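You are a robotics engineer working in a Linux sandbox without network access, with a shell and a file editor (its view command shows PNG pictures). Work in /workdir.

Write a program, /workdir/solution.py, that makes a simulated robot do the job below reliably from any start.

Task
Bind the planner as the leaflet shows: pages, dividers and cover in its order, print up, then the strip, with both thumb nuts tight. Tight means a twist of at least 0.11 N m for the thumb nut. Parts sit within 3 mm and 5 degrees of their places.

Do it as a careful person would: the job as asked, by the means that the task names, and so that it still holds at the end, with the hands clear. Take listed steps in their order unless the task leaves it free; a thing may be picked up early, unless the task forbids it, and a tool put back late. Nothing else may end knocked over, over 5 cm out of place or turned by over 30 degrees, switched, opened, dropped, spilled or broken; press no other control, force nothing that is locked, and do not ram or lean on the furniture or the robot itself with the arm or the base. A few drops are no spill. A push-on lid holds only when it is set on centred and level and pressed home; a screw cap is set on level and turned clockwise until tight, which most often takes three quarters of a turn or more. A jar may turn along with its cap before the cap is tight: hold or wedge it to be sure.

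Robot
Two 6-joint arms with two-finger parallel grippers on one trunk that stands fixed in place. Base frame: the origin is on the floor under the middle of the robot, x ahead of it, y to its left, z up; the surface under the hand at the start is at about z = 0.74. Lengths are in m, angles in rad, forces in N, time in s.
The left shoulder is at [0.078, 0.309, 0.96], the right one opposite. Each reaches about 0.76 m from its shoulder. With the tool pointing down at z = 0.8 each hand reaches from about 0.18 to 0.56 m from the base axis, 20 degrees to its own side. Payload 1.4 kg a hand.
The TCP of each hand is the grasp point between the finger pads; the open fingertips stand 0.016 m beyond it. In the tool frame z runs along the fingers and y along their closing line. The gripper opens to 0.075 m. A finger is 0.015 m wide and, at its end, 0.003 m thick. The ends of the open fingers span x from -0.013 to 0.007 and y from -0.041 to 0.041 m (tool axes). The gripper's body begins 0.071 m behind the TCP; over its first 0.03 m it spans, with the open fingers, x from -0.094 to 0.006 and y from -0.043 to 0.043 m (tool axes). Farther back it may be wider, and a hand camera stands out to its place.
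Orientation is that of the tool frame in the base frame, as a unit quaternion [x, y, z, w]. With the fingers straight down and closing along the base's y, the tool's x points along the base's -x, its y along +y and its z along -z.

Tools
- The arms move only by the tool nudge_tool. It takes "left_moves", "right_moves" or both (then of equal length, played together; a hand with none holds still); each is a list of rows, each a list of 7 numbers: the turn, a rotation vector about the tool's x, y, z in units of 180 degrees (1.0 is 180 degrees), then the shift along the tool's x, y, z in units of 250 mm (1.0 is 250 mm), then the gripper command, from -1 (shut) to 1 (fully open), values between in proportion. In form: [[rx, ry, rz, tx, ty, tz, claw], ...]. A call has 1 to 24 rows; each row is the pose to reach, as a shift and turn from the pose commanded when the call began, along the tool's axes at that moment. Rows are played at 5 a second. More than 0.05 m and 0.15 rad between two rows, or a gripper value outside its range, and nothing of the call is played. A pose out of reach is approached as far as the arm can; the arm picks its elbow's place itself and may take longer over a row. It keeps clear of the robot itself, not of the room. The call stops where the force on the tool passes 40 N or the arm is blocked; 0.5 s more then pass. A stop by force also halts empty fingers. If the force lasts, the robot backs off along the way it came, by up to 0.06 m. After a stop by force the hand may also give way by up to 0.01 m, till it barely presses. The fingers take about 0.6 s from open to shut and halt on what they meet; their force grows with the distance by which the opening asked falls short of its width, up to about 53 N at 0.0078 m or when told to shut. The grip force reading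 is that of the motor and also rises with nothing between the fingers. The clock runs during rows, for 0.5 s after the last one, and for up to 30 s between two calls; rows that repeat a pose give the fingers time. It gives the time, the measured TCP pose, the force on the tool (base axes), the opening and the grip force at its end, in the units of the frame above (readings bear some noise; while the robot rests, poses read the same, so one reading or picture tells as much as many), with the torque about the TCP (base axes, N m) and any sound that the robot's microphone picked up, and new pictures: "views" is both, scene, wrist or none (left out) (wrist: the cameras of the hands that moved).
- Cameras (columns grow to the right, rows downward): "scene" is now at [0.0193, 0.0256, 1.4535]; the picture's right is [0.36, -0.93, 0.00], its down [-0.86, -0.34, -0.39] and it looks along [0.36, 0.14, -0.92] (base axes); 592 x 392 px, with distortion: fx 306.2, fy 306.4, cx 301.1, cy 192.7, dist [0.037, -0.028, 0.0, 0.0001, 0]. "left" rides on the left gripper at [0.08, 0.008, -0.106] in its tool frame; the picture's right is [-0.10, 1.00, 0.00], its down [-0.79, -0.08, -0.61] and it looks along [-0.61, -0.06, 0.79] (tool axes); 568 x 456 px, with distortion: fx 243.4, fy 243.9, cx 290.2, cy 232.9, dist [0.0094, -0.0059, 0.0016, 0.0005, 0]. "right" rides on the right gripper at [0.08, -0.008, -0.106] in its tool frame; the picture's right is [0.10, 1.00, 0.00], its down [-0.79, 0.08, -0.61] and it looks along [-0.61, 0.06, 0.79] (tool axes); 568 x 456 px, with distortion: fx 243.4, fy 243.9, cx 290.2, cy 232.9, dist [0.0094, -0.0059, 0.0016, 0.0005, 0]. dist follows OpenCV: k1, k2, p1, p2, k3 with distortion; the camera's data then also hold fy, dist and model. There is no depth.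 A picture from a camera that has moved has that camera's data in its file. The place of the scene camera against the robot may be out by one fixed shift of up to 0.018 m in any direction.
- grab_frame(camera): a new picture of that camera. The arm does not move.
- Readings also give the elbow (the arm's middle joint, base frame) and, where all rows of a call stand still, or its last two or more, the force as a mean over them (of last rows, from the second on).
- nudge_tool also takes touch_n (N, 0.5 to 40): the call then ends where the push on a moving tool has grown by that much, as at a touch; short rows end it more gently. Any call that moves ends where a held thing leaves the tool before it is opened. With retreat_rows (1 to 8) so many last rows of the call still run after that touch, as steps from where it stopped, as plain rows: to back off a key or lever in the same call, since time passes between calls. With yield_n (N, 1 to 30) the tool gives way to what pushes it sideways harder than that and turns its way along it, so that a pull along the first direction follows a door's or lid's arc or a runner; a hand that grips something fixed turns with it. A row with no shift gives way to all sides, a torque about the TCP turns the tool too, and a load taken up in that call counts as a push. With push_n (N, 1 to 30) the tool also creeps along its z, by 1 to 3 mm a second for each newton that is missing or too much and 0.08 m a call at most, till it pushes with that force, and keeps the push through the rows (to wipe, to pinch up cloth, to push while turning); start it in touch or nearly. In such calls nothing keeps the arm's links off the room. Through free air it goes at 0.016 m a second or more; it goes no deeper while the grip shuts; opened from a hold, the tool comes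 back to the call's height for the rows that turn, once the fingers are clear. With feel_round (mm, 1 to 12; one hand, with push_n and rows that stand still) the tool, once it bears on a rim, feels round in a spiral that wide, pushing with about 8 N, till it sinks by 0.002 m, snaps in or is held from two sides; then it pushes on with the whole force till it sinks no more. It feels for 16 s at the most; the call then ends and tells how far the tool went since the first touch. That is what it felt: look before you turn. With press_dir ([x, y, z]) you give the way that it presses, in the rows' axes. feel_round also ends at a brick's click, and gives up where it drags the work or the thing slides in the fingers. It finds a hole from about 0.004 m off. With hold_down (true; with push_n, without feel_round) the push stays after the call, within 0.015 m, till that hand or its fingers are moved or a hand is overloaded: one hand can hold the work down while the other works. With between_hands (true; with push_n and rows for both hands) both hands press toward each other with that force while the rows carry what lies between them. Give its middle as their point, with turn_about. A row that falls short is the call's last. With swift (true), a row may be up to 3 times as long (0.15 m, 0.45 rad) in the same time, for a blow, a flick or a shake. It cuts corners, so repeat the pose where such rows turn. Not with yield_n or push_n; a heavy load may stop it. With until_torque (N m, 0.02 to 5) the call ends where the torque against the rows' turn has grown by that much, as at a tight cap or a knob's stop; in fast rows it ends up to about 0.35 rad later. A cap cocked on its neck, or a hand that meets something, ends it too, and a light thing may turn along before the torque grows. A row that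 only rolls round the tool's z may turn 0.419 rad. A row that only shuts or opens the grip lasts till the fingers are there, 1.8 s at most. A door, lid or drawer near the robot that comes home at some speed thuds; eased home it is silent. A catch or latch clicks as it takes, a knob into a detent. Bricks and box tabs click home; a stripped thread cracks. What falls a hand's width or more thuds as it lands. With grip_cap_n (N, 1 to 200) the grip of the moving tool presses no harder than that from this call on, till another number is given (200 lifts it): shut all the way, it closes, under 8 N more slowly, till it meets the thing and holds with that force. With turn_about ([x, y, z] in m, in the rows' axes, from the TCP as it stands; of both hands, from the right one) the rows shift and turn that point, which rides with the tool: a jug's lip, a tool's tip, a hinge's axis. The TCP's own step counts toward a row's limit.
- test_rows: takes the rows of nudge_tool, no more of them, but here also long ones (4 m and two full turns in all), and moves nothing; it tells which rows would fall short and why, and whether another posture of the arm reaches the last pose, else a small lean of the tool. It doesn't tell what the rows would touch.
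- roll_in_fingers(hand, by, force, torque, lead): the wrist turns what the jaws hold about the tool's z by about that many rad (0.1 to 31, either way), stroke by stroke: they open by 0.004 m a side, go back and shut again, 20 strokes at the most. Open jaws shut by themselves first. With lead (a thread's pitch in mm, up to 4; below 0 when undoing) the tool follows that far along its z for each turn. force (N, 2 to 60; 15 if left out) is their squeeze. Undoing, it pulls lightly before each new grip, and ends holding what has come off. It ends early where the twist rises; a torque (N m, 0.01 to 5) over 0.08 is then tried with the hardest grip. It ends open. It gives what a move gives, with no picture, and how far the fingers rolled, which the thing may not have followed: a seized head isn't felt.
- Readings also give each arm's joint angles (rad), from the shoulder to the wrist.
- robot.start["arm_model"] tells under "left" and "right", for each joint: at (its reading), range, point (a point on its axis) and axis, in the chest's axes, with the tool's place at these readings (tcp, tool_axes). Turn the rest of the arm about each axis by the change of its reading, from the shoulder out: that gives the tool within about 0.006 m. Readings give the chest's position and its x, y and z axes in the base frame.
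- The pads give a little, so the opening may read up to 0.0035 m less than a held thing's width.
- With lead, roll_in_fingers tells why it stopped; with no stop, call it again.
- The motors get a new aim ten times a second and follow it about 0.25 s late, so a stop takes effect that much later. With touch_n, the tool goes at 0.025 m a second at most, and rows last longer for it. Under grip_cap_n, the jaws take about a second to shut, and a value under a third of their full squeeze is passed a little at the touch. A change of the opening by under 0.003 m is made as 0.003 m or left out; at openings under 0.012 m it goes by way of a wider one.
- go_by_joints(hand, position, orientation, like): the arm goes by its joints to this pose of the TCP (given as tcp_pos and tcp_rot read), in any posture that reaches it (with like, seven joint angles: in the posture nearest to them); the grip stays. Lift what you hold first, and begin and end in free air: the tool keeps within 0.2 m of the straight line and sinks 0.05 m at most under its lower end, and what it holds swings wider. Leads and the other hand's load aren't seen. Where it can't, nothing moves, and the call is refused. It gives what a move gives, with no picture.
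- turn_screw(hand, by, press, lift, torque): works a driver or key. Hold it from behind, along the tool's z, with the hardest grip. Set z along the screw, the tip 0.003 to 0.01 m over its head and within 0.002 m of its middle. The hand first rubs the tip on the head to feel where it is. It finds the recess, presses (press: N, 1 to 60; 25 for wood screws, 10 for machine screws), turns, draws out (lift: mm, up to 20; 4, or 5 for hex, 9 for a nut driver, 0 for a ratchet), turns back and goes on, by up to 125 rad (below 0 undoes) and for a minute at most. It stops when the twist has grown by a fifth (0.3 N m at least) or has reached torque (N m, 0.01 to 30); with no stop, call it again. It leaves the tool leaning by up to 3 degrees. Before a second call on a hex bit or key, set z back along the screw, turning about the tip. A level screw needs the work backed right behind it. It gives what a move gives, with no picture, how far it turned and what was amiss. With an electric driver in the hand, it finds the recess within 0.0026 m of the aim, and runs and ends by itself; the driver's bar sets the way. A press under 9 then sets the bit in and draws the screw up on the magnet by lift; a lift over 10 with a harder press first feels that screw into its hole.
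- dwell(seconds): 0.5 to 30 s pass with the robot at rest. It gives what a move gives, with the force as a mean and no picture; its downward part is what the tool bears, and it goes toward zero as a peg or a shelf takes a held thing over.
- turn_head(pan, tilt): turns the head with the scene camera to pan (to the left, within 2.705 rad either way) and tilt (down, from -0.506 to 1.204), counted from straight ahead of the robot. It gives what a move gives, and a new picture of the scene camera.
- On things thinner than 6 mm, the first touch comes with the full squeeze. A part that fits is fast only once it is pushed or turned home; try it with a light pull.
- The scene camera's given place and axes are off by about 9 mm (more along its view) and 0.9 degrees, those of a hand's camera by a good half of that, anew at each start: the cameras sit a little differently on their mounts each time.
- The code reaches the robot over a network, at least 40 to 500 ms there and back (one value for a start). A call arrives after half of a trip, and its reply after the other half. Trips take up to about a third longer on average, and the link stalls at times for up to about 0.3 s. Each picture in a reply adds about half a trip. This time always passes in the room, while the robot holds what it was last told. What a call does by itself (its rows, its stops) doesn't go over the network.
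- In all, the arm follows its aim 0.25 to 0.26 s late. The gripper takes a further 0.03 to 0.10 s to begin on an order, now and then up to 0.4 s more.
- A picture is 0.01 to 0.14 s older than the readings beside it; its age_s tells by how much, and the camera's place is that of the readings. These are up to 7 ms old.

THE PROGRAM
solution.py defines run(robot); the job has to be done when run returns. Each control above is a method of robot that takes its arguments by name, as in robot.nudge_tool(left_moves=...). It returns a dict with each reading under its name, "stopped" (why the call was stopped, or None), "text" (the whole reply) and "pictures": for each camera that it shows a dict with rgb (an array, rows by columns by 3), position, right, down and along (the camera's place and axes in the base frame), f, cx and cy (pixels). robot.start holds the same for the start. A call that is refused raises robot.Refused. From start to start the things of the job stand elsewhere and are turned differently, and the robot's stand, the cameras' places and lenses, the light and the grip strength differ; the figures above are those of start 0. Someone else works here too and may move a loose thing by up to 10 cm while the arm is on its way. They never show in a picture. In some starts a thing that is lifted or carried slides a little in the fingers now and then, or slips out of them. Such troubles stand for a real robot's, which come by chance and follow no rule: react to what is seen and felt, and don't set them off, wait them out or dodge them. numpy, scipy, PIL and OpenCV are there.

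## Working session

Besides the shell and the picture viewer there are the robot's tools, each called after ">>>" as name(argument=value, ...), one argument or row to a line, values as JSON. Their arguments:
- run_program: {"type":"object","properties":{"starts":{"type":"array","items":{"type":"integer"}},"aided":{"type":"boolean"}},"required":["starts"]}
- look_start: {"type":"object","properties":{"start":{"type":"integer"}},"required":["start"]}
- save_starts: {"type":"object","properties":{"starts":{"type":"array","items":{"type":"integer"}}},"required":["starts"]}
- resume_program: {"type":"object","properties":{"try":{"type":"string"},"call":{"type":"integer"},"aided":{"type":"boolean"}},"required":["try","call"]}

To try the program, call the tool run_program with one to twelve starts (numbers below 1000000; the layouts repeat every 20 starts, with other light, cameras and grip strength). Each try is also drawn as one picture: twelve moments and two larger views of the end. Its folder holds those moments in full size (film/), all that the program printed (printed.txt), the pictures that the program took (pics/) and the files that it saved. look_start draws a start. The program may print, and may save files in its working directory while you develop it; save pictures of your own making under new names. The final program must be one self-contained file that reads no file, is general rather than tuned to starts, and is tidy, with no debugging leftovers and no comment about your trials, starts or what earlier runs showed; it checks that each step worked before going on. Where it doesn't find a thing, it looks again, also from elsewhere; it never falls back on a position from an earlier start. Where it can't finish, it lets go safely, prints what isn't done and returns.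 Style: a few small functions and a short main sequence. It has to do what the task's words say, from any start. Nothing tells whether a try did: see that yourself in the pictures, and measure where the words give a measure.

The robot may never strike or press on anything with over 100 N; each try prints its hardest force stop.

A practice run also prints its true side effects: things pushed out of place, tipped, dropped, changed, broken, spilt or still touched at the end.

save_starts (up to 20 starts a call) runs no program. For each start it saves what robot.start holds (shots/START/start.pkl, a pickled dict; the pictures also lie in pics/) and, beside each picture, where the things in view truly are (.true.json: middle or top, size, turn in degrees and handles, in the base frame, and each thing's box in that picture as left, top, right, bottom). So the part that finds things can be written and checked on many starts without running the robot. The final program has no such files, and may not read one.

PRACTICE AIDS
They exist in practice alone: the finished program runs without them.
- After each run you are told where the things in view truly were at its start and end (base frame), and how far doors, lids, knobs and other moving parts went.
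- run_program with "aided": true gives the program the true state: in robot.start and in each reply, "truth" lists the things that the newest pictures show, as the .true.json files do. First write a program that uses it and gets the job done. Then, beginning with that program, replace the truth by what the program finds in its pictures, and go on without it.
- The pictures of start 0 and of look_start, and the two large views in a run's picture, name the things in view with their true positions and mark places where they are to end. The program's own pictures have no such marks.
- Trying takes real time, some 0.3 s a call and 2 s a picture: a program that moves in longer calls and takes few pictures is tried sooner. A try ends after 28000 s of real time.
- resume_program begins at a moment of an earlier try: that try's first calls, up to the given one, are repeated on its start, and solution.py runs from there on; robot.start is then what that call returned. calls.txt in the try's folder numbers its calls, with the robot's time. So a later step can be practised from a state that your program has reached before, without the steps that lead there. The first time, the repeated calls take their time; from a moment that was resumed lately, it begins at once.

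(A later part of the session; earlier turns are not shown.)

>>> run_program(
  starts=[103,70,73],
)

```text
start 103: the program ran to its end; ended at 3172 s after 1348 calls; force stops 0; side effects: none; picture: runs/046_start103/film.png
truly, at the start (base frame, m): planner back cover middle [0.481, 0.076, 0.764], turned 77.0 degrees; green page block middle [0.463, 0.368, 0.756], turned 3.0 degrees; green divider middle [0.448, -0.263, 0.753], turned 0.0 degrees; yellow page block middle [0.467, 0.28, 0.756], turned 3.0 degrees; yellow divider middle [0.448, -0.087, 0.753], turned 0.0 degrees; pink page block middle [0.458, 0.456, 0.756], turned 3.0 degrees; pink divider middle [0.448, -0.175, 0.753], turned 0.0 degrees; planner front cover middle [0.612, 0.376, 0.753], turned -87.0 degrees; binding strip middle [0.595, -0.225, 0.754], turned -90.0 degrees; thumb nut middle [0.402, -0.018, 0.747], turned 18.0 degrees; thumb nut middle [0.593, -0.019, 0.747], turned -19.0 degrees; brown divider tray middle [0.5, -0.175, 0.746], turned -90.0 degrees; grey page tray middle [0.518, 0.371, 0.746], turned -87.0 degrees
truly, at the end (base frame, m): planner back cover middle [0.374, 0.046, 0.764], turned -17.0 degrees; green page block middle [0.375, 0.046, 0.747], turned -17.0 degrees; green divider middle [0.38, 0.044, 0.752], turned -17.0 degrees; yellow page block middle [0.375, 0.046, 0.756], turned -17.0 degrees; yellow divider middle [0.38, 0.044, 0.761], turned -17.0 degrees; pink page block middle [0.374, 0.046, 0.766], turned -17.0 degrees; pink divider middle [0.38, 0.044, 0.771], turned -17.0 degrees; planner front cover middle [0.374, 0.046, 0.773], turned -17.0 degrees; binding strip middle [0.379, 0.063, 0.777], turned 163.0 degrees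; thumb nut middle [0.33, 0.079, 0.786], turned -135.0 degrees; thumb nut middle [0.429, 0.048, 0.786], turned 121.0 degrees; grey page tray middle [0.519, 0.371, 0.746], turned -87.0 degrees; brown divider tray middle [0.5, -0.175, 0.746], turned -90.0 degrees
truly, parts that move: flowered notebook cover turns from 0 (shut) to 185 (open) degrees: -0 at the start, -0 to -0 on the way, -0 at the end; lilac notebook cover turns from 0 (shut) to 185 (open) degrees: -0 at the start, -0 to -0 on the way, -0 at the end; four-sticker case catch turns from 0 (shut) to 80 (open) degrees: -0 at the start, -0 to -0 on the way, -0 at the end
Trying again: lost hold of the yellow divider.
Trying again: lost hold of the yellow divider.
Trying again: could not make out the yellow divider.
Trying again: could not make out the yellow divider.
Trying again: lost hold of the yellow divider.
Trying again: could not make out the thumb nut in the hand.
The planner is bound and both thumb nuts are tight.
calls 1348 cpu 464

start 70: the program ran to its end; ended at 2424 s after 1036 calls; force stops 0; side effects: none; picture: runs/046_start70/film.png
truly, at the start (base frame, m): planner back cover middle [0.392, 0.31, 0.764], turned 80.0 degrees; green page block middle [0.3, 0.602, 0.756], turned -2.0 degrees; green divider middle [0.319, -0.072, 0.753], turned 10.0 degrees; yellow page block middle [0.298, 0.514, 0.756], turned -2.0 degrees; yellow divider middle [0.288, 0.101, 0.753], turned 10.0 degrees; pink page block middle [0.303, 0.69, 0.756], turned -2.0 degrees; pink divider middle [0.303, 0.014, 0.753], turned 10.0 degrees; planner front cover middle [0.45, 0.598, 0.753], turned -92.0 degrees; binding strip middle [0.457, -0.01, 0.754], turned -80.0 degrees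; thumb nut middle [0.406, 0.065, 0.751], turned -176.0 degrees; thumb nut middle [0.464, 0.132, 0.751], turned 81.0 degrees; brown divider tray middle [0.355, 0.023, 0.746], turned -80.0 degrees; grey page tray middle [0.355, 0.601, 0.746], turned -92.0 degrees
truly, at the end (base frame, m): planner back cover middle [0.421, 0.277, 0.764], turned 46.0 degrees; green page block middle [0.422, 0.277, 0.747], turned 46.0 degrees; green divider middle [0.425, 0.281, 0.752], turned 46.0 degrees; yellow page block middle [0.422, 0.277, 0.756], turned 46.0 degrees; yellow divider middle [0.425, 0.282, 0.761], turned 46.0 degrees; pink page block middle [0.422, 0.277, 0.766], turned 46.0 degrees; pink divider middle [0.426, 0.281, 0.771], turned 46.0 degrees; planner front cover middle [0.421, 0.277, 0.773], turned 46.0 degrees; binding strip middle [0.408, 0.289, 0.777], turned -133.0 degrees; thumb nut middle [0.372, 0.252, 0.786], turned -104.0 degrees; thumb nut middle [0.444, 0.327, 0.786], turned 107.0 degrees; grey page tray middle [0.355, 0.601, 0.746], turned -92.0 degrees; planner leaflet middle [0.665, 0.372, 0.873], turned -88.0 degrees
truly, parts that move: three-sticker case lid turns from 0 (shut) to 175 (open) degrees: -0 at the start, -0 to -0 on the way, -0 at the end; three-sticker case catch turns from 0 (shut) to 80 (open) degrees: -0 at the start, -0 to -0 on the way, -0 at the end; pink notebook cover turns from 0 (shut) to 185 (open) degrees: -0 at the start, -0 to -0 on the way, -0 at the end; lilac notebook cover turns from 0 (shut) to 185 (open) degrees: -0 at the start, -0 to -0 on the way, -0 at the end; four-sticker case catch turns from 0 (shut) to 80 (open) degrees: -0 at the start, -0 to -0 on the way, -0 at the end
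The planner is bound and both thumb nuts are tight.
calls 1036 cpu 374

start 73: the program ran to its end; ended at 1639 s after 698 calls; force stops 0; side effects: none; picture: runs/046_start73/film.png
truly, at the start (base frame, m): planner back cover middle [0.38, 0.305, 0.764], turned -54.0 degrees; green page block middle [0.367, 0.587, 0.756], turned 0.0 degrees; green divider middle [0.348, -0.063, 0.753], turned 0.0 degrees; yellow page block middle [0.367, 0.499, 0.756], turned 0.0 degrees; yellow divider middle [0.348, 0.113, 0.753], turned 0.0 degrees; pink page block middle [0.367, 0.675, 0.756], turned 0.0 degrees; pink divider middle [0.348, 0.025, 0.753], turned 0.0 degrees; planner front cover middle [0.517, 0.587, 0.753], turned -90.0 degrees; binding strip middle [0.495, -0.025, 0.754], turned -90.0 degrees; thumb nut middle [0.521, 0.108, 0.751], turned -43.0 degrees; thumb nut middle [0.505, 0.184, 0.747], turned 64.0 degrees; brown divider tray middle [0.4, 0.025, 0.746], turned -90.0 degrees; planner leaflet middle [0.697, 0.305, 0.873], turned -89.0 degrees; grey page tray middle [0.422, 0.587, 0.746], turned -90.0 degrees
truly, at the end (base frame, m): planner back cover middle [0.322, 0.308, 0.764], turned -86.0 degrees; green page block middle [0.322, 0.308, 0.747], turned -86.0 degrees; green divider middle [0.323, 0.302, 0.752], turned -86.0 degrees; yellow page block middle [0.322, 0.309, 0.757], turned -86.0 degrees; yellow divider middle [0.321, 0.303, 0.762], turned -86.0 degrees; pink page block middle [0.321, 0.308, 0.767], turned -86.0 degrees; pink divider middle [0.321, 0.302, 0.772], turned -86.0 degrees; planner front cover middle [0.321, 0.309, 0.774], turned -86.0 degrees; binding strip middle [0.339, 0.309, 0.778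], turned -86.0 degrees; thumb nut middle [0.336, 0.362, 0.791], turned -122.0 degrees; thumb nut middle [0.51, 0.184, 0.75], turned -88.0 degrees; grey page tray middle [0.422, 0.587, 0.746], turned -90.0 degrees
truly, parts that move: pink notebook cover turns from 0 (shut) to 185 (open) degrees: -0 at the start, -0 to -0 on the way, -0 at the end; lilac notebook cover turns from 0 (shut) to 185 (open) degrees: -0 at the start, -0 to -0 on the way, -0 at the end; four-sticker case lid turns from 0 (shut) to 175 (open) degrees: -0 at the start, -0 to -0 on the way, -0 at the end
Trying again: lost hold of the pink pages.
Trying again: could not make out the thumb nut.
Trying again: lost hold of the thumb nut.
Trying again: lost hold of the thumb nut.
Trying again: lost hold of the thumb nut.
Trying again: lost hold of the thumb nut.
Trying again: lost hold of the thumb nut.
Trying again: could not make out the thumb nut.
Trying again: lost hold of the thumb nut.
Trying again: could not get the fingers round the thumb nut.
Trying again: lost hold of the thumb nut.
Trying again: could not get the fingers round the thumb nut.
Trying again: could not get the fingers round the thumb nut.
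Trying again: could not get the fingers round the thumb nut.
Giving up: a step failed again and again.
Not done: thumb nut, thumb nut.
calls 698 cpu 360
```

```bash
cd /workdir && python3 tr.py 046_start73 inspect sight grasp gripped trouble load twist | grep -v "pages\|divider\|cover" | awk -F'#' '$2+0>=140' | cut -c1-230 | tail -150
```

```text
445#165 sight thumb nut share=0.995 pose=(412 223 12.6 0d) was=(412 224 13.7 0d)
445#165 grasp thumb nut miss=-0.4 0.4 -15.2 depth=0.0175
447#166 sight thumb nut share=0.995 pose=(412 223 12.5 0d) was=(412 223 12.6 0d)
447#166 grasp thumb nut miss=-0.5 0.4 -15.0 depth=0.0175
448#166 gripped thumb nut opening=0.0187
451#167 load thumb nut share=1 slip=-0.5 0.0 -0.0 0.0 -0.0 -0.0
454#168 load thumb nut share=1 slip=-0.0 -0.1 -0.0 0.0 -0.0 0.0
457#169 load thumb nut share=1 slip=0.0 0.1 -0.0 0.0 -0.0 -0.0
461#169 twist angle=1 turned=0.994 sunk=0.358 stopped= || 
469#172 inspect strip left hint=(333 311 40.1 -90d) found=(340 311 39.2 -86d)
471#173 inspect thumb nut left hint=(505 185 14.7 0d) found=(508 184 13.1 0d)
474#174 sight thumb nut share=1 pose=(506 185 13.1 0d) was=(508 184 13.1 0d)
476#175 sight thumb nut share=1 pose=(505 186 13.2 0d) was=(506 185 13.1 0d)
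478#176 sight thumb nut share=1 pose=(505 186 12.8 0d) was=(505 186 13.2 0d)
478#176 grasp thumb nut miss=-0.3 -0.6 -9.9 depth=0.0105
479#176 gripped thumb nut opening=0.0194
486#177 inspect thumb nut left hint=(412 224 13.5 0d) found=(412 224 15.7 -0d)
488#178 sight strip share=0.918 pose=(338 310 38.4 -86d) was=(340 311 39.2 -86d)
491#179 sight strip share=0.916 pose=(338 311 38.9 -86d) was=(338 310 38.4 -86d)
493#180 sight thumb nut share=1 pose=(412 224 14.4 0d) was=(412 224 15.7 -0d)
495#181 sight thumb nut share=1 pose=(412 224 13.5 0d) was=(412 224 14.4 -0d)
497#182 sight thumb nut share=1 pose=(412 224 11.6 -0d) was=(412 224 13.5 -0d)
497#182 grasp thumb nut miss=-2.6 1.3 -14.4 depth=0.0175
499#183 sight thumb nut share=0.989 pose=(413 224 12.5 0d) was=(412 224 11.6 -0d)
499#183 grasp thumb nut miss=-2.4 1.3 -14.4 depth=0.0175
500#183 gripped thumb nut opening=0.019
502#183 trouble lost hold of the thumb nut
506#184 inspect strip left hint=(338 311 38.9 -86d) found=(339 311 39.1 -86d)
508#185 inspect thumb nut left hint=(414 224 12.5 -1d) found=(514 175 15.1 0d)
510#186 inspect thumb nut left hint=(514 175 15.1 0d) found=(516 175 14.5 0d)
512#187 sight thumb nut share=0.746 pose=(513 177 14.6 0d) was=(516 175 14.5 0d)
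514#188 sight thumb nut share=0.854 pose=(515 177 14.5 0d) was=(513 177 14.6 0d)
516#189 sight thumb nut share=0.847 pose=(514 177 15.2 0d) was=(515 177 14.5 0d)
516#189 grasp thumb nut miss=0.6 1.5 -11.1 depth=0.0105
518#189 gripped thumb nut opening=0.0224
518#189 trouble lost hold of the thumb nut
522#190 inspect strip left hint=(339 311 39.1 -86d) found=(340 310 39.1 -86d)
524#191 inspect thumb nut left hint=(514 178 15.2 0d) found=(516 178 15.1 0d)
526#192 sight thumb nut share=0.811 pose=(517 180 10.6 -0d) was=(516 178 15.1 0d)
528#193 sight thumb nut share=0.77 pose=(515 179 12.9 0d) was=(517 180 10.6 0d)
530#194 sight thumb nut share=0.765 pose=(514 179 14.6 0d) was=(515 179 12.9 0d)
530#194 grasp thumb nut miss=2.5 0.2 -10.9 depth=0.0105
532#194 gripped thumb nut opening=0.0262
532#194 trouble lost hold of the thumb nut
536#195 inspect strip left hint=(340 310 39.1 -86d) found=(340 310 39.1 -86d)
538#196 inspect thumb nut left hint=(515 176 14.6 -0d) found=(513 179 15.7 -0d)
540#197 sight thumb nut share=0.746 pose=(514 178 13.3 -0d) was=(513 179 15.7 -0d)
542#198 sight thumb nut share=0.762 pose=(515 178 12.8 -0d) was=(514 178 13.3 -0d)
544#199 sight thumb nut share=0.706 pose=(515 178 14.1 -0d) was=(515 178 12.8 -0d)
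544#199 grasp thumb nut miss=1.3 -0.9 -11.0 depth=0.0105
546#199 gripped thumb nut opening=0.0244
546#199 trouble lost hold of the thumb nut
550#200 inspect strip left hint=(340 310 39.1 -86d) found=(340 311 39.1 -86d)
552#201 inspect thumb nut left hint=(514 175 14.1 0d) found=(514 177 18.5 0d)
554#202 sight thumb nut share=0.842 pose=(514 178 15.3 -0d) was=(514 177 18.5 0d)
556#203 sight thumb nut share=0.756 pose=(512 179 16.8 0d) was=(514 178 15.3 0d)
558#204 sight thumb nut share=0.661 pose=(513 178 16.3 0d) was=(512 179 16.8 0d)
558#204 grasp thumb nut miss=0.2 0.2 -9.5 depth=0.0105
559#204 gripped thumb nut opening=0.0223
559#204 trouble lost hold of the thumb nut
563#205 inspect strip left hint=(340 311 39.1 -86d) found=(339 310 39.1 -86d)
565#206 inspect thumb nut left hint=(512 178 16.3 -0d) found=(512 180 16.0 0d)
567#207 sight thumb nut share=0.876 pose=(512 181 16.6 0d) was=(512 180 16.0 0d)
569#208 sight thumb nut share=0.771 pose=(510 181 18.3 0d) was=(512 181 16.6 0d)
571#209 sight thumb nut share=0.75 pose=(530 179 4.7 -0d) was=(510 181 18.3 0d)
571#209 grasp thumb nut miss=-20.5 1.8 2.6 depth=0.0105
574#210 sight thumb nut share=0.55 pose=(525 178 4.7 0d) was=(530 179 4.7 0d)
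574#210 trouble could not make out the thumb nut
578#211 inspect strip left hint=(339 310 39.1 -86d) found=(340 310 39.2 -86d)
580#212 inspect thumb nut left hint=(530 179 4.7 0d) found=(512 180 16.2 0d)
582#213 sight thumb nut share=0.888 pose=(514 180 14.0 0d) was=(512 180 16.2 0d)
584#214 sight thumb nut share=0.804 pose=(512 180 16.2 0d) was=(514 180 14.0 0d)
586#215 sight thumb nut share=0.771 pose=(511 179 15.5 0d) was=(512 180 16.2 0d)
586#215 grasp thumb nut miss=-0.0 1.4 -6.6 depth=0.0105
588#216 sight thumb nut share=0.759 pose=(519 180 10.3 0d) was=(511 179 15.5 0d)
588#216 grasp thumb nut miss=-8.3 0.0 -1.8 depth=0.0105
591#217 sight thumb nut share=0.698 pose=(519 178 12.0 0d) was=(519 180 10.3 0d)
591#217 grasp thumb nut miss=-0.2 -0.5 -10.8 depth=0.0105
593#217 gripped thumb nut opening=0.0266
593#217 trouble lost hold of the thumb nut
597#218 inspect strip left hint=(340 310 39.2 -86d) found=(339 310 38.8 -86d)
599#219 inspect thumb nut left hint=(521 175 12.0 -1d) found=(514 172 16.5 0d)
601#220 sight thumb nut share=0.757 pose=(516 176 13.6 0d) was=(514 172 16.5 0d)
603#221 sight thumb nut share=0.713 pose=(517 176 13.1 0d) was=(516 176 13.6 0d)
605#222 sight thumb nut share=0.659 pose=(516 177 11.4 -0d) was=(517 176 13.1 0d)
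605#222 grasp thumb nut miss=-1.0 -1.1 -4.7 depth=0.0105
607#223 sight thumb nut share=0.659 pose=(517 178 10.6 -0d) was=(516 177 11.4 0d)
607#223 grasp thumb nut miss=-1.5 -1.4 -4.1 depth=0.0105
609#224 sight thumb nut share=0.6 pose=(521 180 7.6 0d) was=(517 178 10.6 0d)
609#224 grasp thumb nut miss=-4.7 -2.5 -1.4 depth=0.0105
612#225 sight thumb nut share=0.669 pose=(523 181 3.9 0d) was=(521 180 7.6 0d)
612#225 grasp thumb nut miss=-0.3 -0.8 3.8 depth=0.0105
614#226 sight thumb nut share=0.727 pose=(525 181 1.8 -0d) was=(523 181 3.9 0d)
614#226 grasp thumb nut miss=-1.4 -1.3 5.2 depth=0.0105
616#227 sight thumb nut share=0.657 pose=(524 182 2.3 0d) was=(525 181 1.8 0d)
616#227 grasp thumb nut miss=4.0 -2.2 4.6 depth=0.0105
616#227 trouble could not get the fingers round the thumb nut
620#228 inspect strip left hint=(339 310 38.8 -86d) found=(340 310 38.9 -86d)
622#229 inspect thumb nut left hint=(524 182 2.3 0d) found=(515 173 15.1 0d)
624#230 sight thumb nut share=0.8 pose=(514 173 13.8 -0d) was=(515 173 15.1 0d)
626#231 sight thumb nut share=0.645 pose=(519 171 9.4 -0d) was=(514 173 13.8 0d)
628#232 sight thumb nut share=0.659 pose=(520 171 8.0 0d) was=(519 171 9.4 0d)
628#232 grasp thumb nut miss=1.1 0.2 -2.8 depth=0.006
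630#233 sight thumb nut share=0.682 pose=(519 171 9.2 -0d) was=(520 171 8.0 0d)
630#233 grasp thumb nut miss=2.6 -0.6 -6.9 depth=0.006
632#233 gripped thumb nut opening=0.0062
632#233 trouble lost hold of the thumb nut
636#234 inspect strip left hint=(340 310 38.9 -86d) found=(340 312 39.3 -86d)
638#235 inspect thumb nut left hint=(521 171 9.2 1d) found=(511 184 16.1 0d)
640#236 sight thumb nut share=0.696 pose=(512 182 14.9 0d) was=(511 184 16.1 0d)
642#237 sight thumb nut share=0.725 pose=(510 173 11.4 0d) was=(512 182 14.9 0d)
644#238 sight thumb nut share=0.763 pose=(508 171 7.6 0d) was=(510 173 11.4 0d)
644#238 grasp thumb nut miss=-1.1 3.8 -1.6 depth=0.0105
647#239 sight thumb nut share=0.763 pose=(509 169 6.4 -0d) was=(508 171 7.6 0d)
647#239 grasp thumb nut miss=-1.1 1.2 1.7 depth=0.0105
649#240 sight thumb nut share=0.675 pose=(506 169 4.3 0d) was=(509 169 6.4 0d)
649#240 grasp thumb nut miss=1.5 -0.1 3.5 depth=0.0105
651#241 sight thumb nut share=0.763 pose=(506 169 4.0 0d) was=(506 169 4.3 0d)
651#241 grasp thumb nut miss=1.7 -0.3 3.4 depth=0.0105
651#241 trouble could not get the fingers round the thumb nut
655#242 inspect strip left hint=(340 312 39.3 -86d) found=(340 311 39.1 -86d)
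657#243 inspect thumb nut left hint=(506 169 4.0 0d) found=(510 182 15.7 -0d)
659#244 sight thumb nut share=0.746 pose=(509 184 16.4 0d) was=(510 182 15.7 -0d)
661#245 sight thumb nut share=0.681 pose=(516 183 8.7 0d) was=(509 184 16.4 -0d)
663#246 sight thumb nut share=0.724 pose=(515 185 7.0 0d) was=(516 183 8.7 -0d)
663#246 grasp thumb nut miss=-1.9 -0.5 1.0 depth=0.0105
665#247 sight thumb nut share=0.735 pose=(517 184 4.1 -0d) was=(515 185 7.0 -0d)
665#247 grasp thumb nut miss=-3.6 1.5 3.4 depth=0.0105
668#248 sight thumb nut share=0.703 pose=(517 184 3.9 -0d) was=(517 184 4.1 -0d)
668#248 grasp thumb nut miss=-0.4 0.0 -0.2 depth=0.0105
670#249 sight thumb nut share=0.724 pose=(517 184 3.4 -0d) was=(517 184 3.9 -0d)
670#249 grasp thumb nut miss=-0.6 0.1 0.1 depth=0.0105
672#250 sight thumb nut share=0.703 pose=(517 184 3.3 -0d) was=(517 184 3.4 -0d)
672#250 grasp thumb nut miss=-0.7 0.1 0.3 depth=0.0105
672#250 trouble could not get the fingers round the thumb nut
676#251 inspect strip left hint=(340 311 39.1 -86d) found=(340 311 39.1 -86d)
678#252 inspect thumb nut left hint=(517 184 3.3 -0d) found=(510 184 14.9 -0d)
681#253 sight thumb nut share=0.605 pose=(513 186 13.5 0d) was=(510 184 14.9 -0d)
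683#254 sight thumb nut share=0.595 pose=(513 188 10.5 0d) was=(513 186 13.5 -0d)
685#255 sight thumb nut share=0.616 pose=(510 192 5.3 -0d) was=(513 188 10.5 -0d)
685#255 grasp thumb nut miss=2.2 -4.8 -5.6 depth=0.0105
688#256 sight thumb nut share=0.775 pose=(513 192 2.2 -0d) was=(510 192 5.3 -0d)
688#256 grasp thumb nut miss=-5.9 1.3 -5.2 depth=0.0105
691#257 sight thumb nut share=0.616 pose=(512 193 -2.3 -0d) was=(513 192 2.2 -0d)
691#257 grasp thumb nut miss=-1.5 -1.3 -1.1 depth=0.0105
693#258 sight thumb nut share=0.757 pose=(511 195 -5.7 0d) was=(512 193 -2.3 -0d)
693#258 grasp thumb nut miss=-1.4 -3.2 1.7 depth=0.0105
695#259 sight thumb nut share=0.757 pose=(511 195 -7.1 0d) was=(511 195 -5.7 -0d)
695#259 grasp thumb nut miss=-1.5 -3.0 2.7 depth=0.0105
695#259 trouble could not get the fingers round the thumb nut
```

View /workdir/runs/046_start73/film.png

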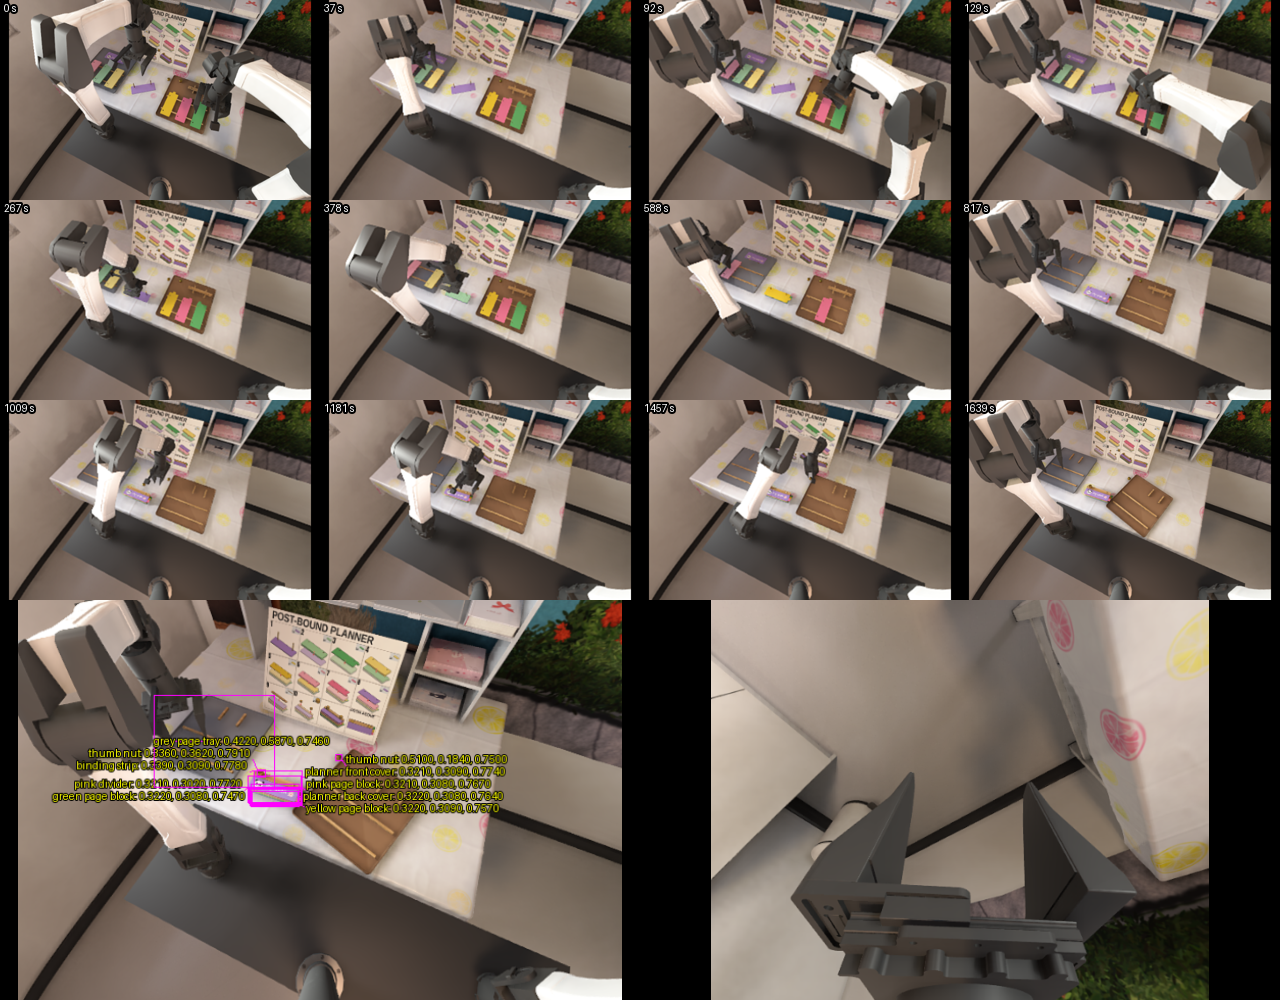

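```bash
cd /workdir && cat pv.py && rm -f v/b.png && python3 pv.py 046_start73:183,184,186,189,199,233 && grep -n "nut" src/20_vision.py | head -30; sed -n '/^def fit_nut/,/^def [a-z_]*(/p' src/20_vision.py
```

```text
# python3 pv.py RUN:idx RUN:idx ... -> v/b.png
import sys,lg
from view import mont
ims=[]; cache={}
for a in sys.argv[1:]:
    run,idx=a.split(':')
    if run not in cache: cache[run]=lg.pics(lg.load(run,False)[1])
    for i in idx.split(','): t,c,p=cache[run][int(i)]; ims.append(lg.lab(f'{run} #{i} {c}',p))
mont(ims,4 if len(ims)>6 else 3,'v/b.png',.75 if len(ims)>6 else 1)
228:def nut_edges(picture, pose):
229:    """Points on those edges of the nut that the camera sees, and the outward direction at each."""
238:def fit_nut(picture, nut, expected, height, reaches):
239:    """Fits the upright nut to its patch of brass, then to its edges; its height may be off by about that much."""
241:    rough = fit_colour(picture, nut, expected, spread, reaches, nut.thick - CHAMFER)
242:    (points, normals), ray = nut_edges(picture, rough), (rough - picture.pose)[:3, 3]
251:    brass = sample(picture.likeness(nut.tint), picture.project(apply(pose, points * (0.5, 0.5, 0)))).mean()
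258:        return fit_nut(picture, part, expected, spread[2], reaches)
def fit_nut(picture, nut, expected, height, reaches):
    """Fits the upright nut to its patch of brass, then to its edges; its height may be off by about that much."""
    spread = spreads(0.01, height, 0.001, 0.001)
    rough = fit_colour(picture, nut, expected, spread, reaches, nut.thick - CHAMFER)
    (points, normals), ray = nut_edges(picture, rough), (rough - picture.pose)[:3, 3]
    shifts, fits = [*CHAMFER * circle(6), *np.outer((0, height, -height), ray / ray[2])], []
    for pose in [expected] + [frame(way) @ rough for way in shifts]:
        for reach in (1.5, 1.2):
            pixels, out, strength = find_edges(picture, picture.rgb, pose, points, normals, reach)
            pose, miss = settle(picture, pose, expected, spread, points, pixels, out, 1.0 * (strength > 4), 0.5)
        fits.append((np.sqrt(strength) * (strength > 4) * (abs(miss) < 0.8), pose))
    agreement, pose = max(fits, key=lambda fit: fit[0].sum())
    seen = sample(picture.free, picture.project(apply(pose, points))).sum()
    brass = sample(picture.likeness(nut.tint), picture.project(apply(pose, points * (0.5, 0.5, 0)))).mean()
    return pose, min(1.0, 1.5 * brass, 1.2 * np.count_nonzero(agreement) / max(seen, 40))


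def fit_part(picture, part, expected, spread, reaches=(20, 12, 6, 3)):
```

View /workdir/v/b.png

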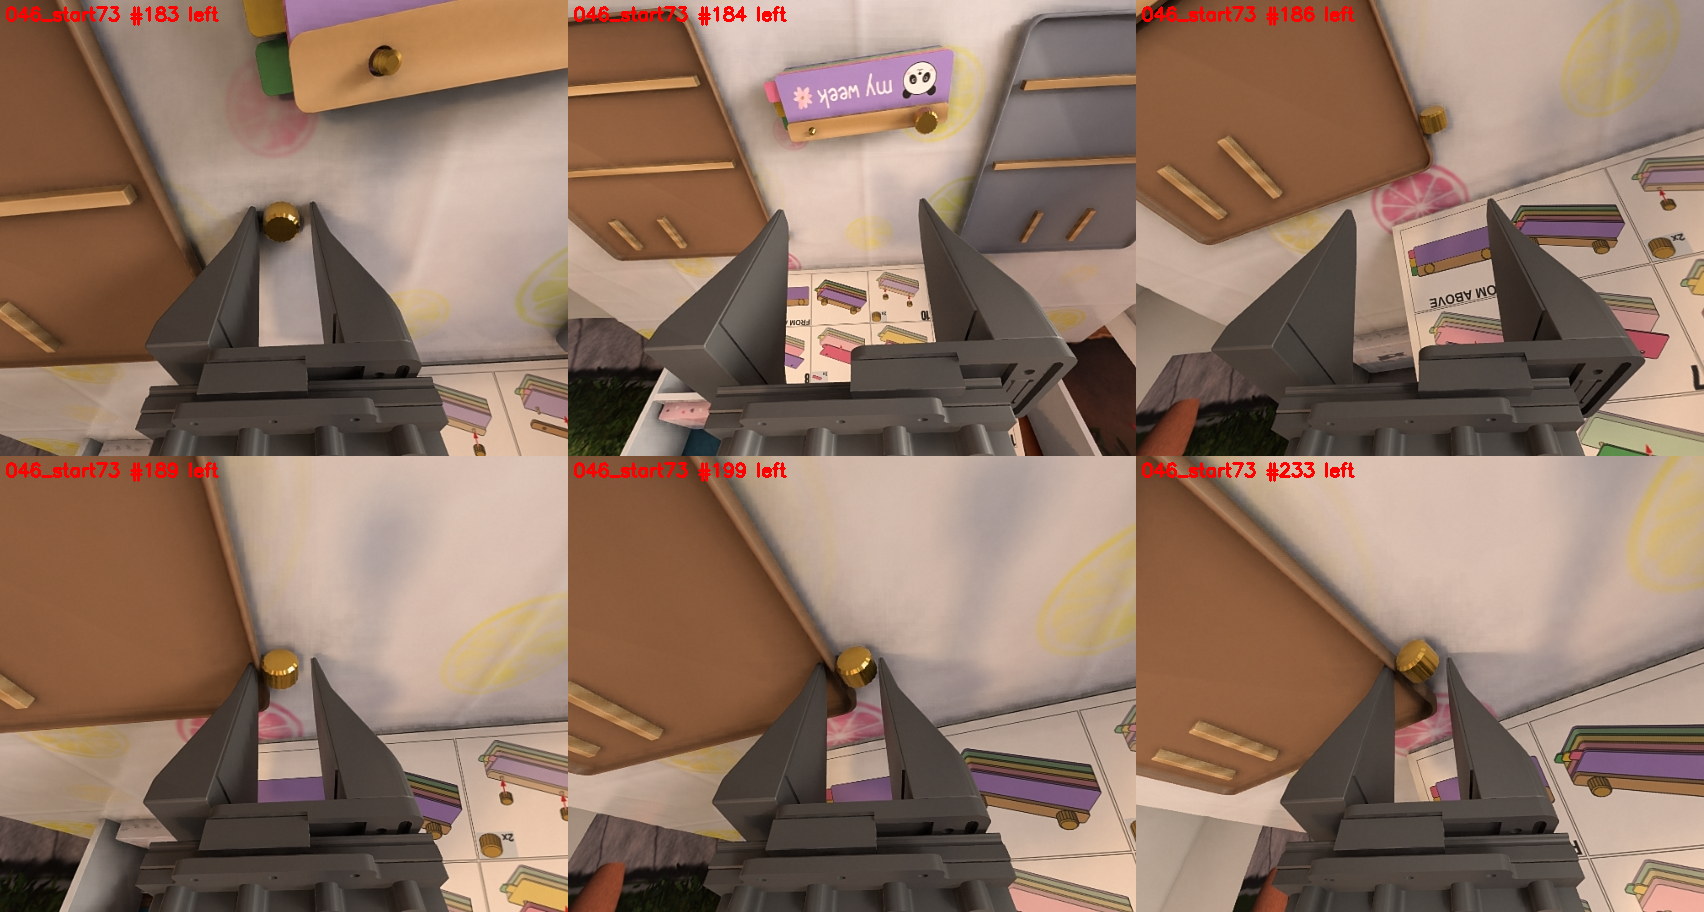

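```bash
cd /workdir && cat src/20_vision.py
```

```text
# ---------------------------------------------------------------- pictures

def camera_pose(shot):
    return frame(shot["position"], squared_up([shot["right"], shot["down"], shot["along"]]))


class Picture:
    """One picture with the camera's pose, its colours and the pixels that are hidden by the hand."""

    def __init__(self, shot, pose, white=None):
        self.rgb, self.pose = shot["rgb"].astype(np.float32), pose
        self.focal, self.middle = np.array([shot["f"], shot["fy"]]), np.array([shot["cx"], shot["cy"]])
        self.lens = np.array(shot["dist"], float)
        self.free = np.ones(self.rgb.shape[:2], np.float32)
        self.white = white

    def project(self, points):
        p = apply(inverse(self.pose), points)
        depth = np.maximum(p[..., 2], 1e-3)
        x, y = p[..., 0] / depth, p[..., 1] / depth
        k1, k2, p1, p2, k3 = self.lens
        r = np.minimum(x * x + y * y, 2.5)
        gain = 1 + r * (k1 + r * (k2 + r * k3))
        bent = [x * gain + 2 * p1 * x * y + p2 * (r + 2 * x * x), y * gain + p1 * (r + 2 * y * y) + 2 * p2 * x * y]
        return np.stack(bent, -1) * self.focal + self.middle

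    def hide(self, corners, margin=3):
        ahead = corners[apply(inverse(self.pose), corners)[:, 2] > 0.01]
        if len(ahead):
            hull = cv2.convexHull(np.clip(self.project(ahead), -3000, 3000).round().astype(np.int32))
            cv2.fillConvexPoly(self.free, hull, 0)
            cv2.polylines(self.free, [hull], True, 0, 2 * margin)

    def find_white(self):
        """The colour of the table cloth in this picture."""
        pixels = self.project(grid(np.array([0.45, 0.15]), 0.6, 0.005, TABLE) * (0.35, 1, 1) + (0.3, 0, 0))
        rgb = sample(self.rgb, pixels)[sample(self.free, pixels) > 0.9]
        rgb = rgb[rgb.max(1) < 250]
        return np.median(rgb[rgb.min(1) >= np.percentile(rgb.min(1), 80)], 0)

    def tint_of(self, rgb):
        log = np.log(np.float32(rgb / self.white) + 0.03)
        return np.stack([log[..., 0] - log[..., 1], log[..., 2] - log[..., 1], log.max(-1)], -1)

    def tints(self):
        return self.tint_of(cv2.GaussianBlur(self.rgb, (0, 0), 0.7))

    def odds(self):
        """For each tint, how likely each pixel is to show it, allowing for colours that are washed out by glare."""
        red, blue, light = np.array(list(TINTS.values())).T
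        logs = np.c_[red, 0 * red, blue]
        colours = self.white * (np.exp(logs + (light - logs.max(1))[:, None]) - 0.03)
        weights, distance = np.float32((25, 25, 5)), np.float32(30)
        seen = self.tints.reshape(-1, 3) * weights
        for glare in (0.0, 0.15, 0.3, 0.45, 0.6, 0.75):
            known = self.tint_of(np.minimum(colours * np.exp(glare), 255)) * weights
            squares = (known ** 2).sum(1)[:, None] - 2 * known @ seen.T + np.einsum("ij,ij->i", seen, seen)
            distance = np.minimum(distance, np.sqrt(abs(squares)) + 5 * glare)
        odds = np.exp(-distance)
        return dict(zip(TINTS, (odds / (odds.sum(0) + 1e-5)).reshape(-1, *self.free.shape)))

    def likeness(self, tint):
        """For each pixel, from 0 to 1, how much it looks like that tint rather than any other."""
        if tint == "brass":
            return np.clip(-0.7 - 2 * self.tints[..., 1], 0, 1)
        if tint == "purple with print":
            patch = cv2.morphologyEx(np.minimum(2 * self.odds["purple"], 1), cv2.MORPH_OPEN, np.ones((5, 5)))
            return cv2.morphologyEx(patch, cv2.MORPH_CLOSE, cv2.getStructuringElement(cv2.MORPH_ELLIPSE, (51, 51)))
        if tint != "wood":
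            return self.odds[tint]
        brownish, light = self.odds["wood"] + self.odds["brown"], self.tints[..., 2]
        around = (cv2.blur(brownish * light, (71, 71)) + 0.3 * TINTS["brown"][2]) / (cv2.blur(brownish, (71, 71)) + 0.3)
        return brownish * np.clip(0.1 + 3.5 * (light - around), 0.2, 1)


def sample(image, pixels):
    places = np.clip(pixels, -9, 2000).astype(np.float32).reshape(len(pixels), -1, 2)
    return cv2.remap(image, places, None, cv2.INTER_LINEAR).reshape(pixels.shape[:-1] + image.shape[2:])


def grid(middle, radius, spacing, z):
    ticks = np.arange(-radius, radius, spacing)
    x, y = np.meshgrid(middle[0] + ticks, middle[1] + ticks)
    return np.dstack([x, y, np.full_like(x, z)])


def beyond(part, pose, points):
    """How far the points lie outside the part's outline; below zero inside it."""
    local = abs(apply(inverse(pose), points)[..., :2]) - (part.length / 2, part.width / 2) + part.corner
    return np.linalg.norm(np.maximum(local, 0), axis=-1) + np.minimum(local.max(-1), 0) - part.corner


@functools.lru_cache(2048)
def outline_kernel(part, yaw, spacing):
    """Weights that add up a part's face and take off the band around it."""
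    half = int((part.length / 2 + 0.017) / spacing)
    outside = beyond(part, flat(0, 0, 0, yaw), grid((spacing / 2,) * 2, (half + 0.5) * spacing - 1e-6, spacing, 0))
    face, band = outside < -0.002 * part.round, (outside > 0.002) & (outside < 0.010)
    return np.float32(face / face.sum() - band / band.sum())


def find_shapes(picture, part, middle, radius, z, count=1):
    """The best places (score, level pose) for the part's outline within a radius; either way round."""
    spacing = 0.0025 if radius < 0.15 or part.width < 0.03 else 0.005
    points = grid(middle, radius + 0.09, spacing, z)
    likeness, pixels = picture.likeness(part.tint), picture.project(points)
    evidence = sample(likeness, pixels)
    if part.round:
        evidence = np.minimum(evidence, sample(likeness, picture.project(points - (0, 0, 0.8 * part.thick))))
    evidence = (evidence - 0.5) * sample(picture.free, pixels)
    yaws = np.radians(np.arange(0, 180, 180 if part.round else 4))
    scores = np.array([cv2.filter2D(evidence, -1, outline_kernel(part, yaw, spacing), borderType=cv2.BORDER_CONSTANT)
                       for yaw in yaws])
    best, yaws = scores.max(0), yaws[scores.argmax(0)]
    best[(np.linalg.norm(points[..., :2] - middle, axis=2) > radius) | (points[..., 0] > FAR_EDGE)] = -1
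    found = []
    for _ in range(count):
        at = np.unravel_index(best.argmax(), best.shape)
        found.append((float(best[at]), flat(*points[at], yaws[at])))
        best[np.linalg.norm(points - points[at], axis=2) < (0.018 if part.round else 0.05)] = -1
    return found


def rim(part):
    """Points on the edge of the part's top face, and the outward direction at each."""
    if part.round:
        return part.corner * circle(40) - (0, 0, CHAMFER), circle(40)
    x, y = part.length / 2 - part.corner, part.width / 2 - part.corner
    rows = [(u, s * y, 0, s) for s in (1, -1) for u in np.linspace(-x, x, 40)]
    rows += [(s * x, v, s, 0) for s in (1, -1) for v in np.linspace(-y, y, int(part.width / 0.0025))]
    rows += [(s * x, t * y, s * np.cos(a), t * np.sin(a))
             for s in (1, -1) for t in (1, -1) for a in (0.3, 0.65, 0.95, 1.3)]
    rows = np.array(rows)
    normals = np.c_[rows[:, 2:], np.zeros(len(rows))]
    return np.c_[rows[:, :2], np.zeros(len(rows))] + part.corner * normals, normals


def holes(part):
    return np.zeros((1, 3)) if part.round else np.array([(s * HOLE_X, part.hole_y, 0) for s in (-1, 1)])


def circle(count):
    angles = np.arange(count) * 2 * np.pi / count
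    return np.c_[np.cos(angles), np.sin(angles), np.zeros(count)]


def hole_rims(part):
    ring = circle(16)
    return np.vstack([hole + HOLE_RADIUS * ring for hole in holes(part)]), np.vstack([-ring, -ring])


def facing(picture, pose, points, normals):
    return ((apply(inverse(pose), picture.pose[:3, 3]) - points) * normals).sum(1) > 0


def find_edges(picture, image, pose, points, normals, reach):
    """Looks across each edge point for the steepest change nearby; gives its pixel, direction and strength."""
    pixels = picture.project(apply(pose, points))
    tangent = picture.project(apply(pose, points + 1e-3 * np.cross((0, 0, 1), normals))) - pixels
    tangent /= np.linalg.norm(tangent, axis=1)[:, None] + 1e-9
    out = tangent[:, ::-1] * (1, -1)
    out *= np.sign(((picture.project(apply(pose, points + 1e-3 * normals)) - pixels) * out).sum(1))[:, None]
    ticks = np.arange(-reach - 2, reach + 2.01, 0.25)
    line = pixels[:, None] + ticks[:, None] * out[:, None]
    profile = sum(sample(image, line + k * tangent[:, None]) for k in (-0.7, 0, 0.7)) / 3
    slope = 4 * gaussian_filter1d(profile, 2.0, axis=1, order=1)
    steep = np.linalg.norm(slope, axis=2) if slope.ndim == 3 else np.maximum(-slope, 0)
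    steep *= sample(picture.free, line) > 0.99
    peak = (steep >= np.roll(steep, 1, 1)) & (steep > np.roll(steep, -1, 1)) & (abs(ticks) <= reach)
    k = np.clip((steep * peak * np.exp(-(ticks / reach) ** 2)).argmax(1), 1, len(ticks) - 2)
    before, here, after = (steep[np.arange(len(k)), k + d] for d in (-1, 0, 1))
    shift = ticks[k] + 0.25 * np.clip(0.5 * (before - after) / np.minimum(before - 2 * here + after, -1e-6), -1, 1)
    seen = sample(picture.free, pixels) > 0.99
    return pixels + shift[:, None] * out, out, here * (before > 0) * (after > 0) * peak.any(1) * seen


def settle(picture, pose, expected, spread, points, pixels, out, weights, slack):
    """The pose that puts the points on the found edges, held toward the expected pose within the spread."""
    def misses(p):
        return ((picture.project(apply(p, points)) - pixels) * out).sum(1)

    for _ in range(5):
        miss = misses(pose)
        slopes = np.array([misses(pose @ step_of(1e-5 * e)) - miss for e in np.eye(6)]).T / 1e-5
        trust = weights / (1 + (miss / slack) ** 2) / (0.6 + slack) ** 2
        pull = numbers_of(inverse(pose) @ expected) / np.square(spread)
        normal = slopes.T @ (slopes * trust[:, None]) + np.diag(1 / np.square(spread))
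        pose = pose @ step_of(np.linalg.solve(normal, pull - slopes.T @ (trust * miss)))
    return pose, misses(pose)


def spreads(side, height, tilt, yaw):
    return np.array([side, side, height, tilt, tilt, yaw])


def fit_colour(picture, part, expected, spread, reaches, flank):
    """Fits the outline to the patch of the part's colour, which takes in that much of the sides in view."""
    pose, likeness = expected, picture.likeness(part.tint)
    points, normals = rim(part)
    for reach in reaches:
        shape = points - np.outer(facing(picture, pose, points, normals), (0, 0, flank))
        pixels, out, strength = find_edges(picture, likeness, pose, shape, normals, reach)
        pose, _ = settle(picture, pose, expected, spread, shape, pixels, out, 1.0 * (strength > 0.06), reach / 4)
    return pose


def fit_edges(picture, part, pose, expected, spread):
    """Refines the pose on the top face's edges. Gives it with the share of seen edge points that agree."""
    points, normals = rim(part)
    if not part.on_posts:
        points, normals = (np.vstack(pair) for pair in zip((points, normals), hole_rims(part)))
    for reach in (2.5, 1.5):
        top, foot = (picture.project(apply(pose, points - (0, 0, z))) for z in (0, part.thick))
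        pixels, out, _ = find_edges(picture, picture.rgb, pose, points, normals, reach)
        flank = facing(picture, pose, points, normals) * abs(((foot - top) * out).sum(1))
        shape = points - np.outer((flank > 0) & (flank < 2.5), (0, 0, part.thick / 2))
        pixels, out, strength = find_edges(picture, picture.rgb, pose, shape, normals, reach)
        weights = (strength > 4) / (1 + np.minimum(flank, 2))
        pose, miss = settle(picture, pose, expected, spread, shape, pixels, out, weights, 0.35)
    seen = sample(picture.free, top) > 0.99
    return pose, ((abs(miss) < 0.8) & (strength > 4)).sum() / max(seen.sum(), 20)


def nut_edges(picture, pose):
    """Points on those edges of the nut that the camera sees, and the outward direction at each."""
    camera = apply(inverse(pose), picture.pose[:3, 3])
    ring = circle(40) @ turn((0, 0, np.arctan2(camera[1], camera[0]))).T
    edges = [(NUT_RADIUS - CHAMFER, 0, ring), (NUT_RADIUS, CHAMFER, ring[(ring + (0, 0, 0.8)) @ camera > 0]),
             (NUT_RADIUS, NUT_HEIGHT, ring[np.r_[-9:10]])]
    edges += [(NUT_RADIUS, depth, ring[[10, 30]]) for depth in np.linspace(0.003, 0.012, 6)]
    return np.vstack([r * ways - (0, 0, depth) for r, depth, ways in edges]), np.vstack([ways for *_, ways in edges])


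def fit_nut(picture, nut, expected, height, reaches):
    """Fits the upright nut to its patch of brass, then to its edges; its height may be off by about that much."""
    spread = spreads(0.01, height, 0.001, 0.001)
    rough = fit_colour(picture, nut, expected, spread, reaches, nut.thick - CHAMFER)
    (points, normals), ray = nut_edges(picture, rough), (rough - picture.pose)[:3, 3]
    shifts, fits = [*CHAMFER * circle(6), *np.outer((0, height, -height), ray / ray[2])], []
    for pose in [expected] + [frame(way) @ rough for way in shifts]:
        for reach in (1.5, 1.2):
            pixels, out, strength = find_edges(picture, picture.rgb, pose, points, normals, reach)
            pose, miss = settle(picture, pose, expected, spread, points, pixels, out, 1.0 * (strength > 4), 0.5)
        fits.append((np.sqrt(strength) * (strength > 4) * (abs(miss) < 0.8), pose))
    agreement, pose = max(fits, key=lambda fit: fit[0].sum())
    seen = sample(picture.free, picture.project(apply(pose, points))).sum()
    brass = sample(picture.likeness(nut.tint), picture.project(apply(pose, points * (0.5, 0.5, 0)))).mean()
    return pose, min(1.0, 1.5 * brass, 1.2 * np.count_nonzero(agreement) / max(seen, 40))


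def fit_part(picture, part, expected, spread, reaches=(20, 12, 6, 3)):
    """The part's pose near the expected one, and the share of its edge that agrees with the picture."""
    if part.round:
        return fit_nut(picture, part, expected, spread[2], reaches)
    fits = []
    for flank in (part.thick, 0.0, 0.01):
        start = fit_colour(picture, part, expected, spread, reaches, flank)
        fits.append(fit_edges(picture, part, start, expected, spread))
        if fits[-1][1] > 0.93:
            break
    return max(fits, key=lambda fit: fit[1])


def fit_best(picture, part, guesses, spread, reaches=(12, 6, 3)):
    return max((fit_part(picture, part, guess, spread, reaches) for guess in guesses), key=lambda fit: fit[1])


def find_post(picture, strip, hole):
    """Where the post stands in the strip's hole, told by the dark spot that is its flat tip."""
    points = grid(hole, 0.008, 0.0002, 0.0075)
    light = np.log(sample(picture.rgb, picture.project(apply(strip.pose, points))).sum(2) + 20)
    light = np.minimum(light, np.median(light))
    spot = cv2.GaussianBlur(light, (0, 0), 12) - cv2.GaussianBlur(light, (0, 0), 4)
    spot *= np.exp(-(np.linalg.norm(points[..., :2] - hole, axis=2) / 0.0022) ** 6)
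    note('post', strength=spot.max(), off=points[np.unravel_index(spot.argmax(), spot.shape)][:2] - hole)
    return tuple(points[np.unravel_index(spot.argmax(), spot.shape)][:2] if spot.max() > 0.12 else hole)


def face_colours(picture, part, pose):
    face = grid((0, 0), 0.5, 0.02, 0) * (part.length - 0.02, part.width - 0.008, 0)
    pixels = picture.project(apply(pose, face))
    return sample(picture.rgb, pixels)[sample(picture.free, pixels) > 0.99]


def shows_print(picture, part, pose):
    """Whether there is white print on the part's face."""
    rgb = face_colours(picture, part, pose)
    rgb = rgb / np.median(rgb, 0)
    return np.mean((rgb[:, 1] > 1.2 * rgb[:, 2]) & (rgb[:, 2] > 0.95)) > 0.04


def hole_marks(picture, part, pose):
    """How clearly the holes, or the posts that stand in them, show where the pose puts them."""
    if part.on_posts:
        spots = np.array([hole + (0, 0, z) for hole in holes(part) for z in np.linspace(0.002, 0.03, 6)])
        brass = np.clip(-0.2 - 2 * picture.tints[..., 1], 0, 1) * picture.free
        return sample(brass, picture.project(apply(pose, spots))).mean()
    face = np.median(face_colours(picture, part, pose), 0)
    spots = holes(part)[:, None] + np.vstack([0.0008 * circle(8), 0.006 * circle(8)])
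    pixels = picture.project(apply(pose, spots))
    odd = np.linalg.norm(sample(picture.rgb, pixels) - face, axis=2) / np.linalg.norm(face)
    return np.mean((odd[:, :8].mean(1) - odd[:, 8:].mean(1)) * sample(picture.free, pixels).min(1))


def stays_behind(before, after, points):
    """Whether the planner round these points kept its place in the room, rather than in the moved camera's picture."""
    hung, stayed = before.project(points), after.project(points)
    seen = sample(before.free * after.free * (before.likeness("purple") + before.likeness("wood")), hung)
    seen = seen * sample(after.free, stayed) > 0.5
    old, new = (np.log(cv2.GaussianBlur(picture.rgb, (0, 0), 2) + 20) for picture in (before, after))
    changes = [abs(sample(new, pixels) - sample(old, hung))[seen].sum() for pixels in (stayed, hung)]
    note('pull', stayed=changes[0], hung=changes[1], count=seen.sum())
    return changes[0] <= changes[1]


def box(pose, part, grow=0.0):
    """The corners of the part at that pose."""
    halves = (part.length / 2 + grow, part.width / 2 + grow)
    return apply(pose, [(x * halves[0], y * halves[1], z) for x in (1, -1) for y in (1, -1) for z in (0, -part.thick)])


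def finger_corners(side, opening):
    """The corners of one finger in the hand's frame."""
    rows = [(0.006, 0, 0), (0.006, 0.003, 0), (-0.004, 0, 0), (-0.004, 0.003, 0), (-0.05, 0, -0.048),
            (-0.09, 0, -0.08), (0.006, 0, -0.085), (0.006, 0.032, -0.072), (-0.05, 0.032, -0.072)]
    return (np.array(rows) + (0, opening / 2, 0)) * (1, side, 1)


PALM = np.array([(x, y, z) for x in (0.008, -0.094) for y in (0.075, -0.075) for z in (-0.082, -0.125)])


def find_tip(brightest, near):
    """The pixel of a dark fingertip that points up in the picture."""
    left, top = (near - 24).astype(int)
    patch = cv2.resize(brightest[top:top + 56, left:left + 48], None, fx=4, fy=4, interpolation=cv2.INTER_CUBIC)
    finger, ground = np.percentile(patch[-40:], 15), np.percentile(patch[:100], 50)
    _, labels = cv2.connectedComponents(np.uint8(patch < 0.5 * (finger + ground)))
    rows, columns = np.nonzero(labels == np.bincount(labels[-1][labels[-1] > 0], minlength=2).argmax())
    return (np.array([columns[rows < rows.min() + 5].mean(), rows.min()]) + 0.5) / 4 - 0.5 + (left, top)
```

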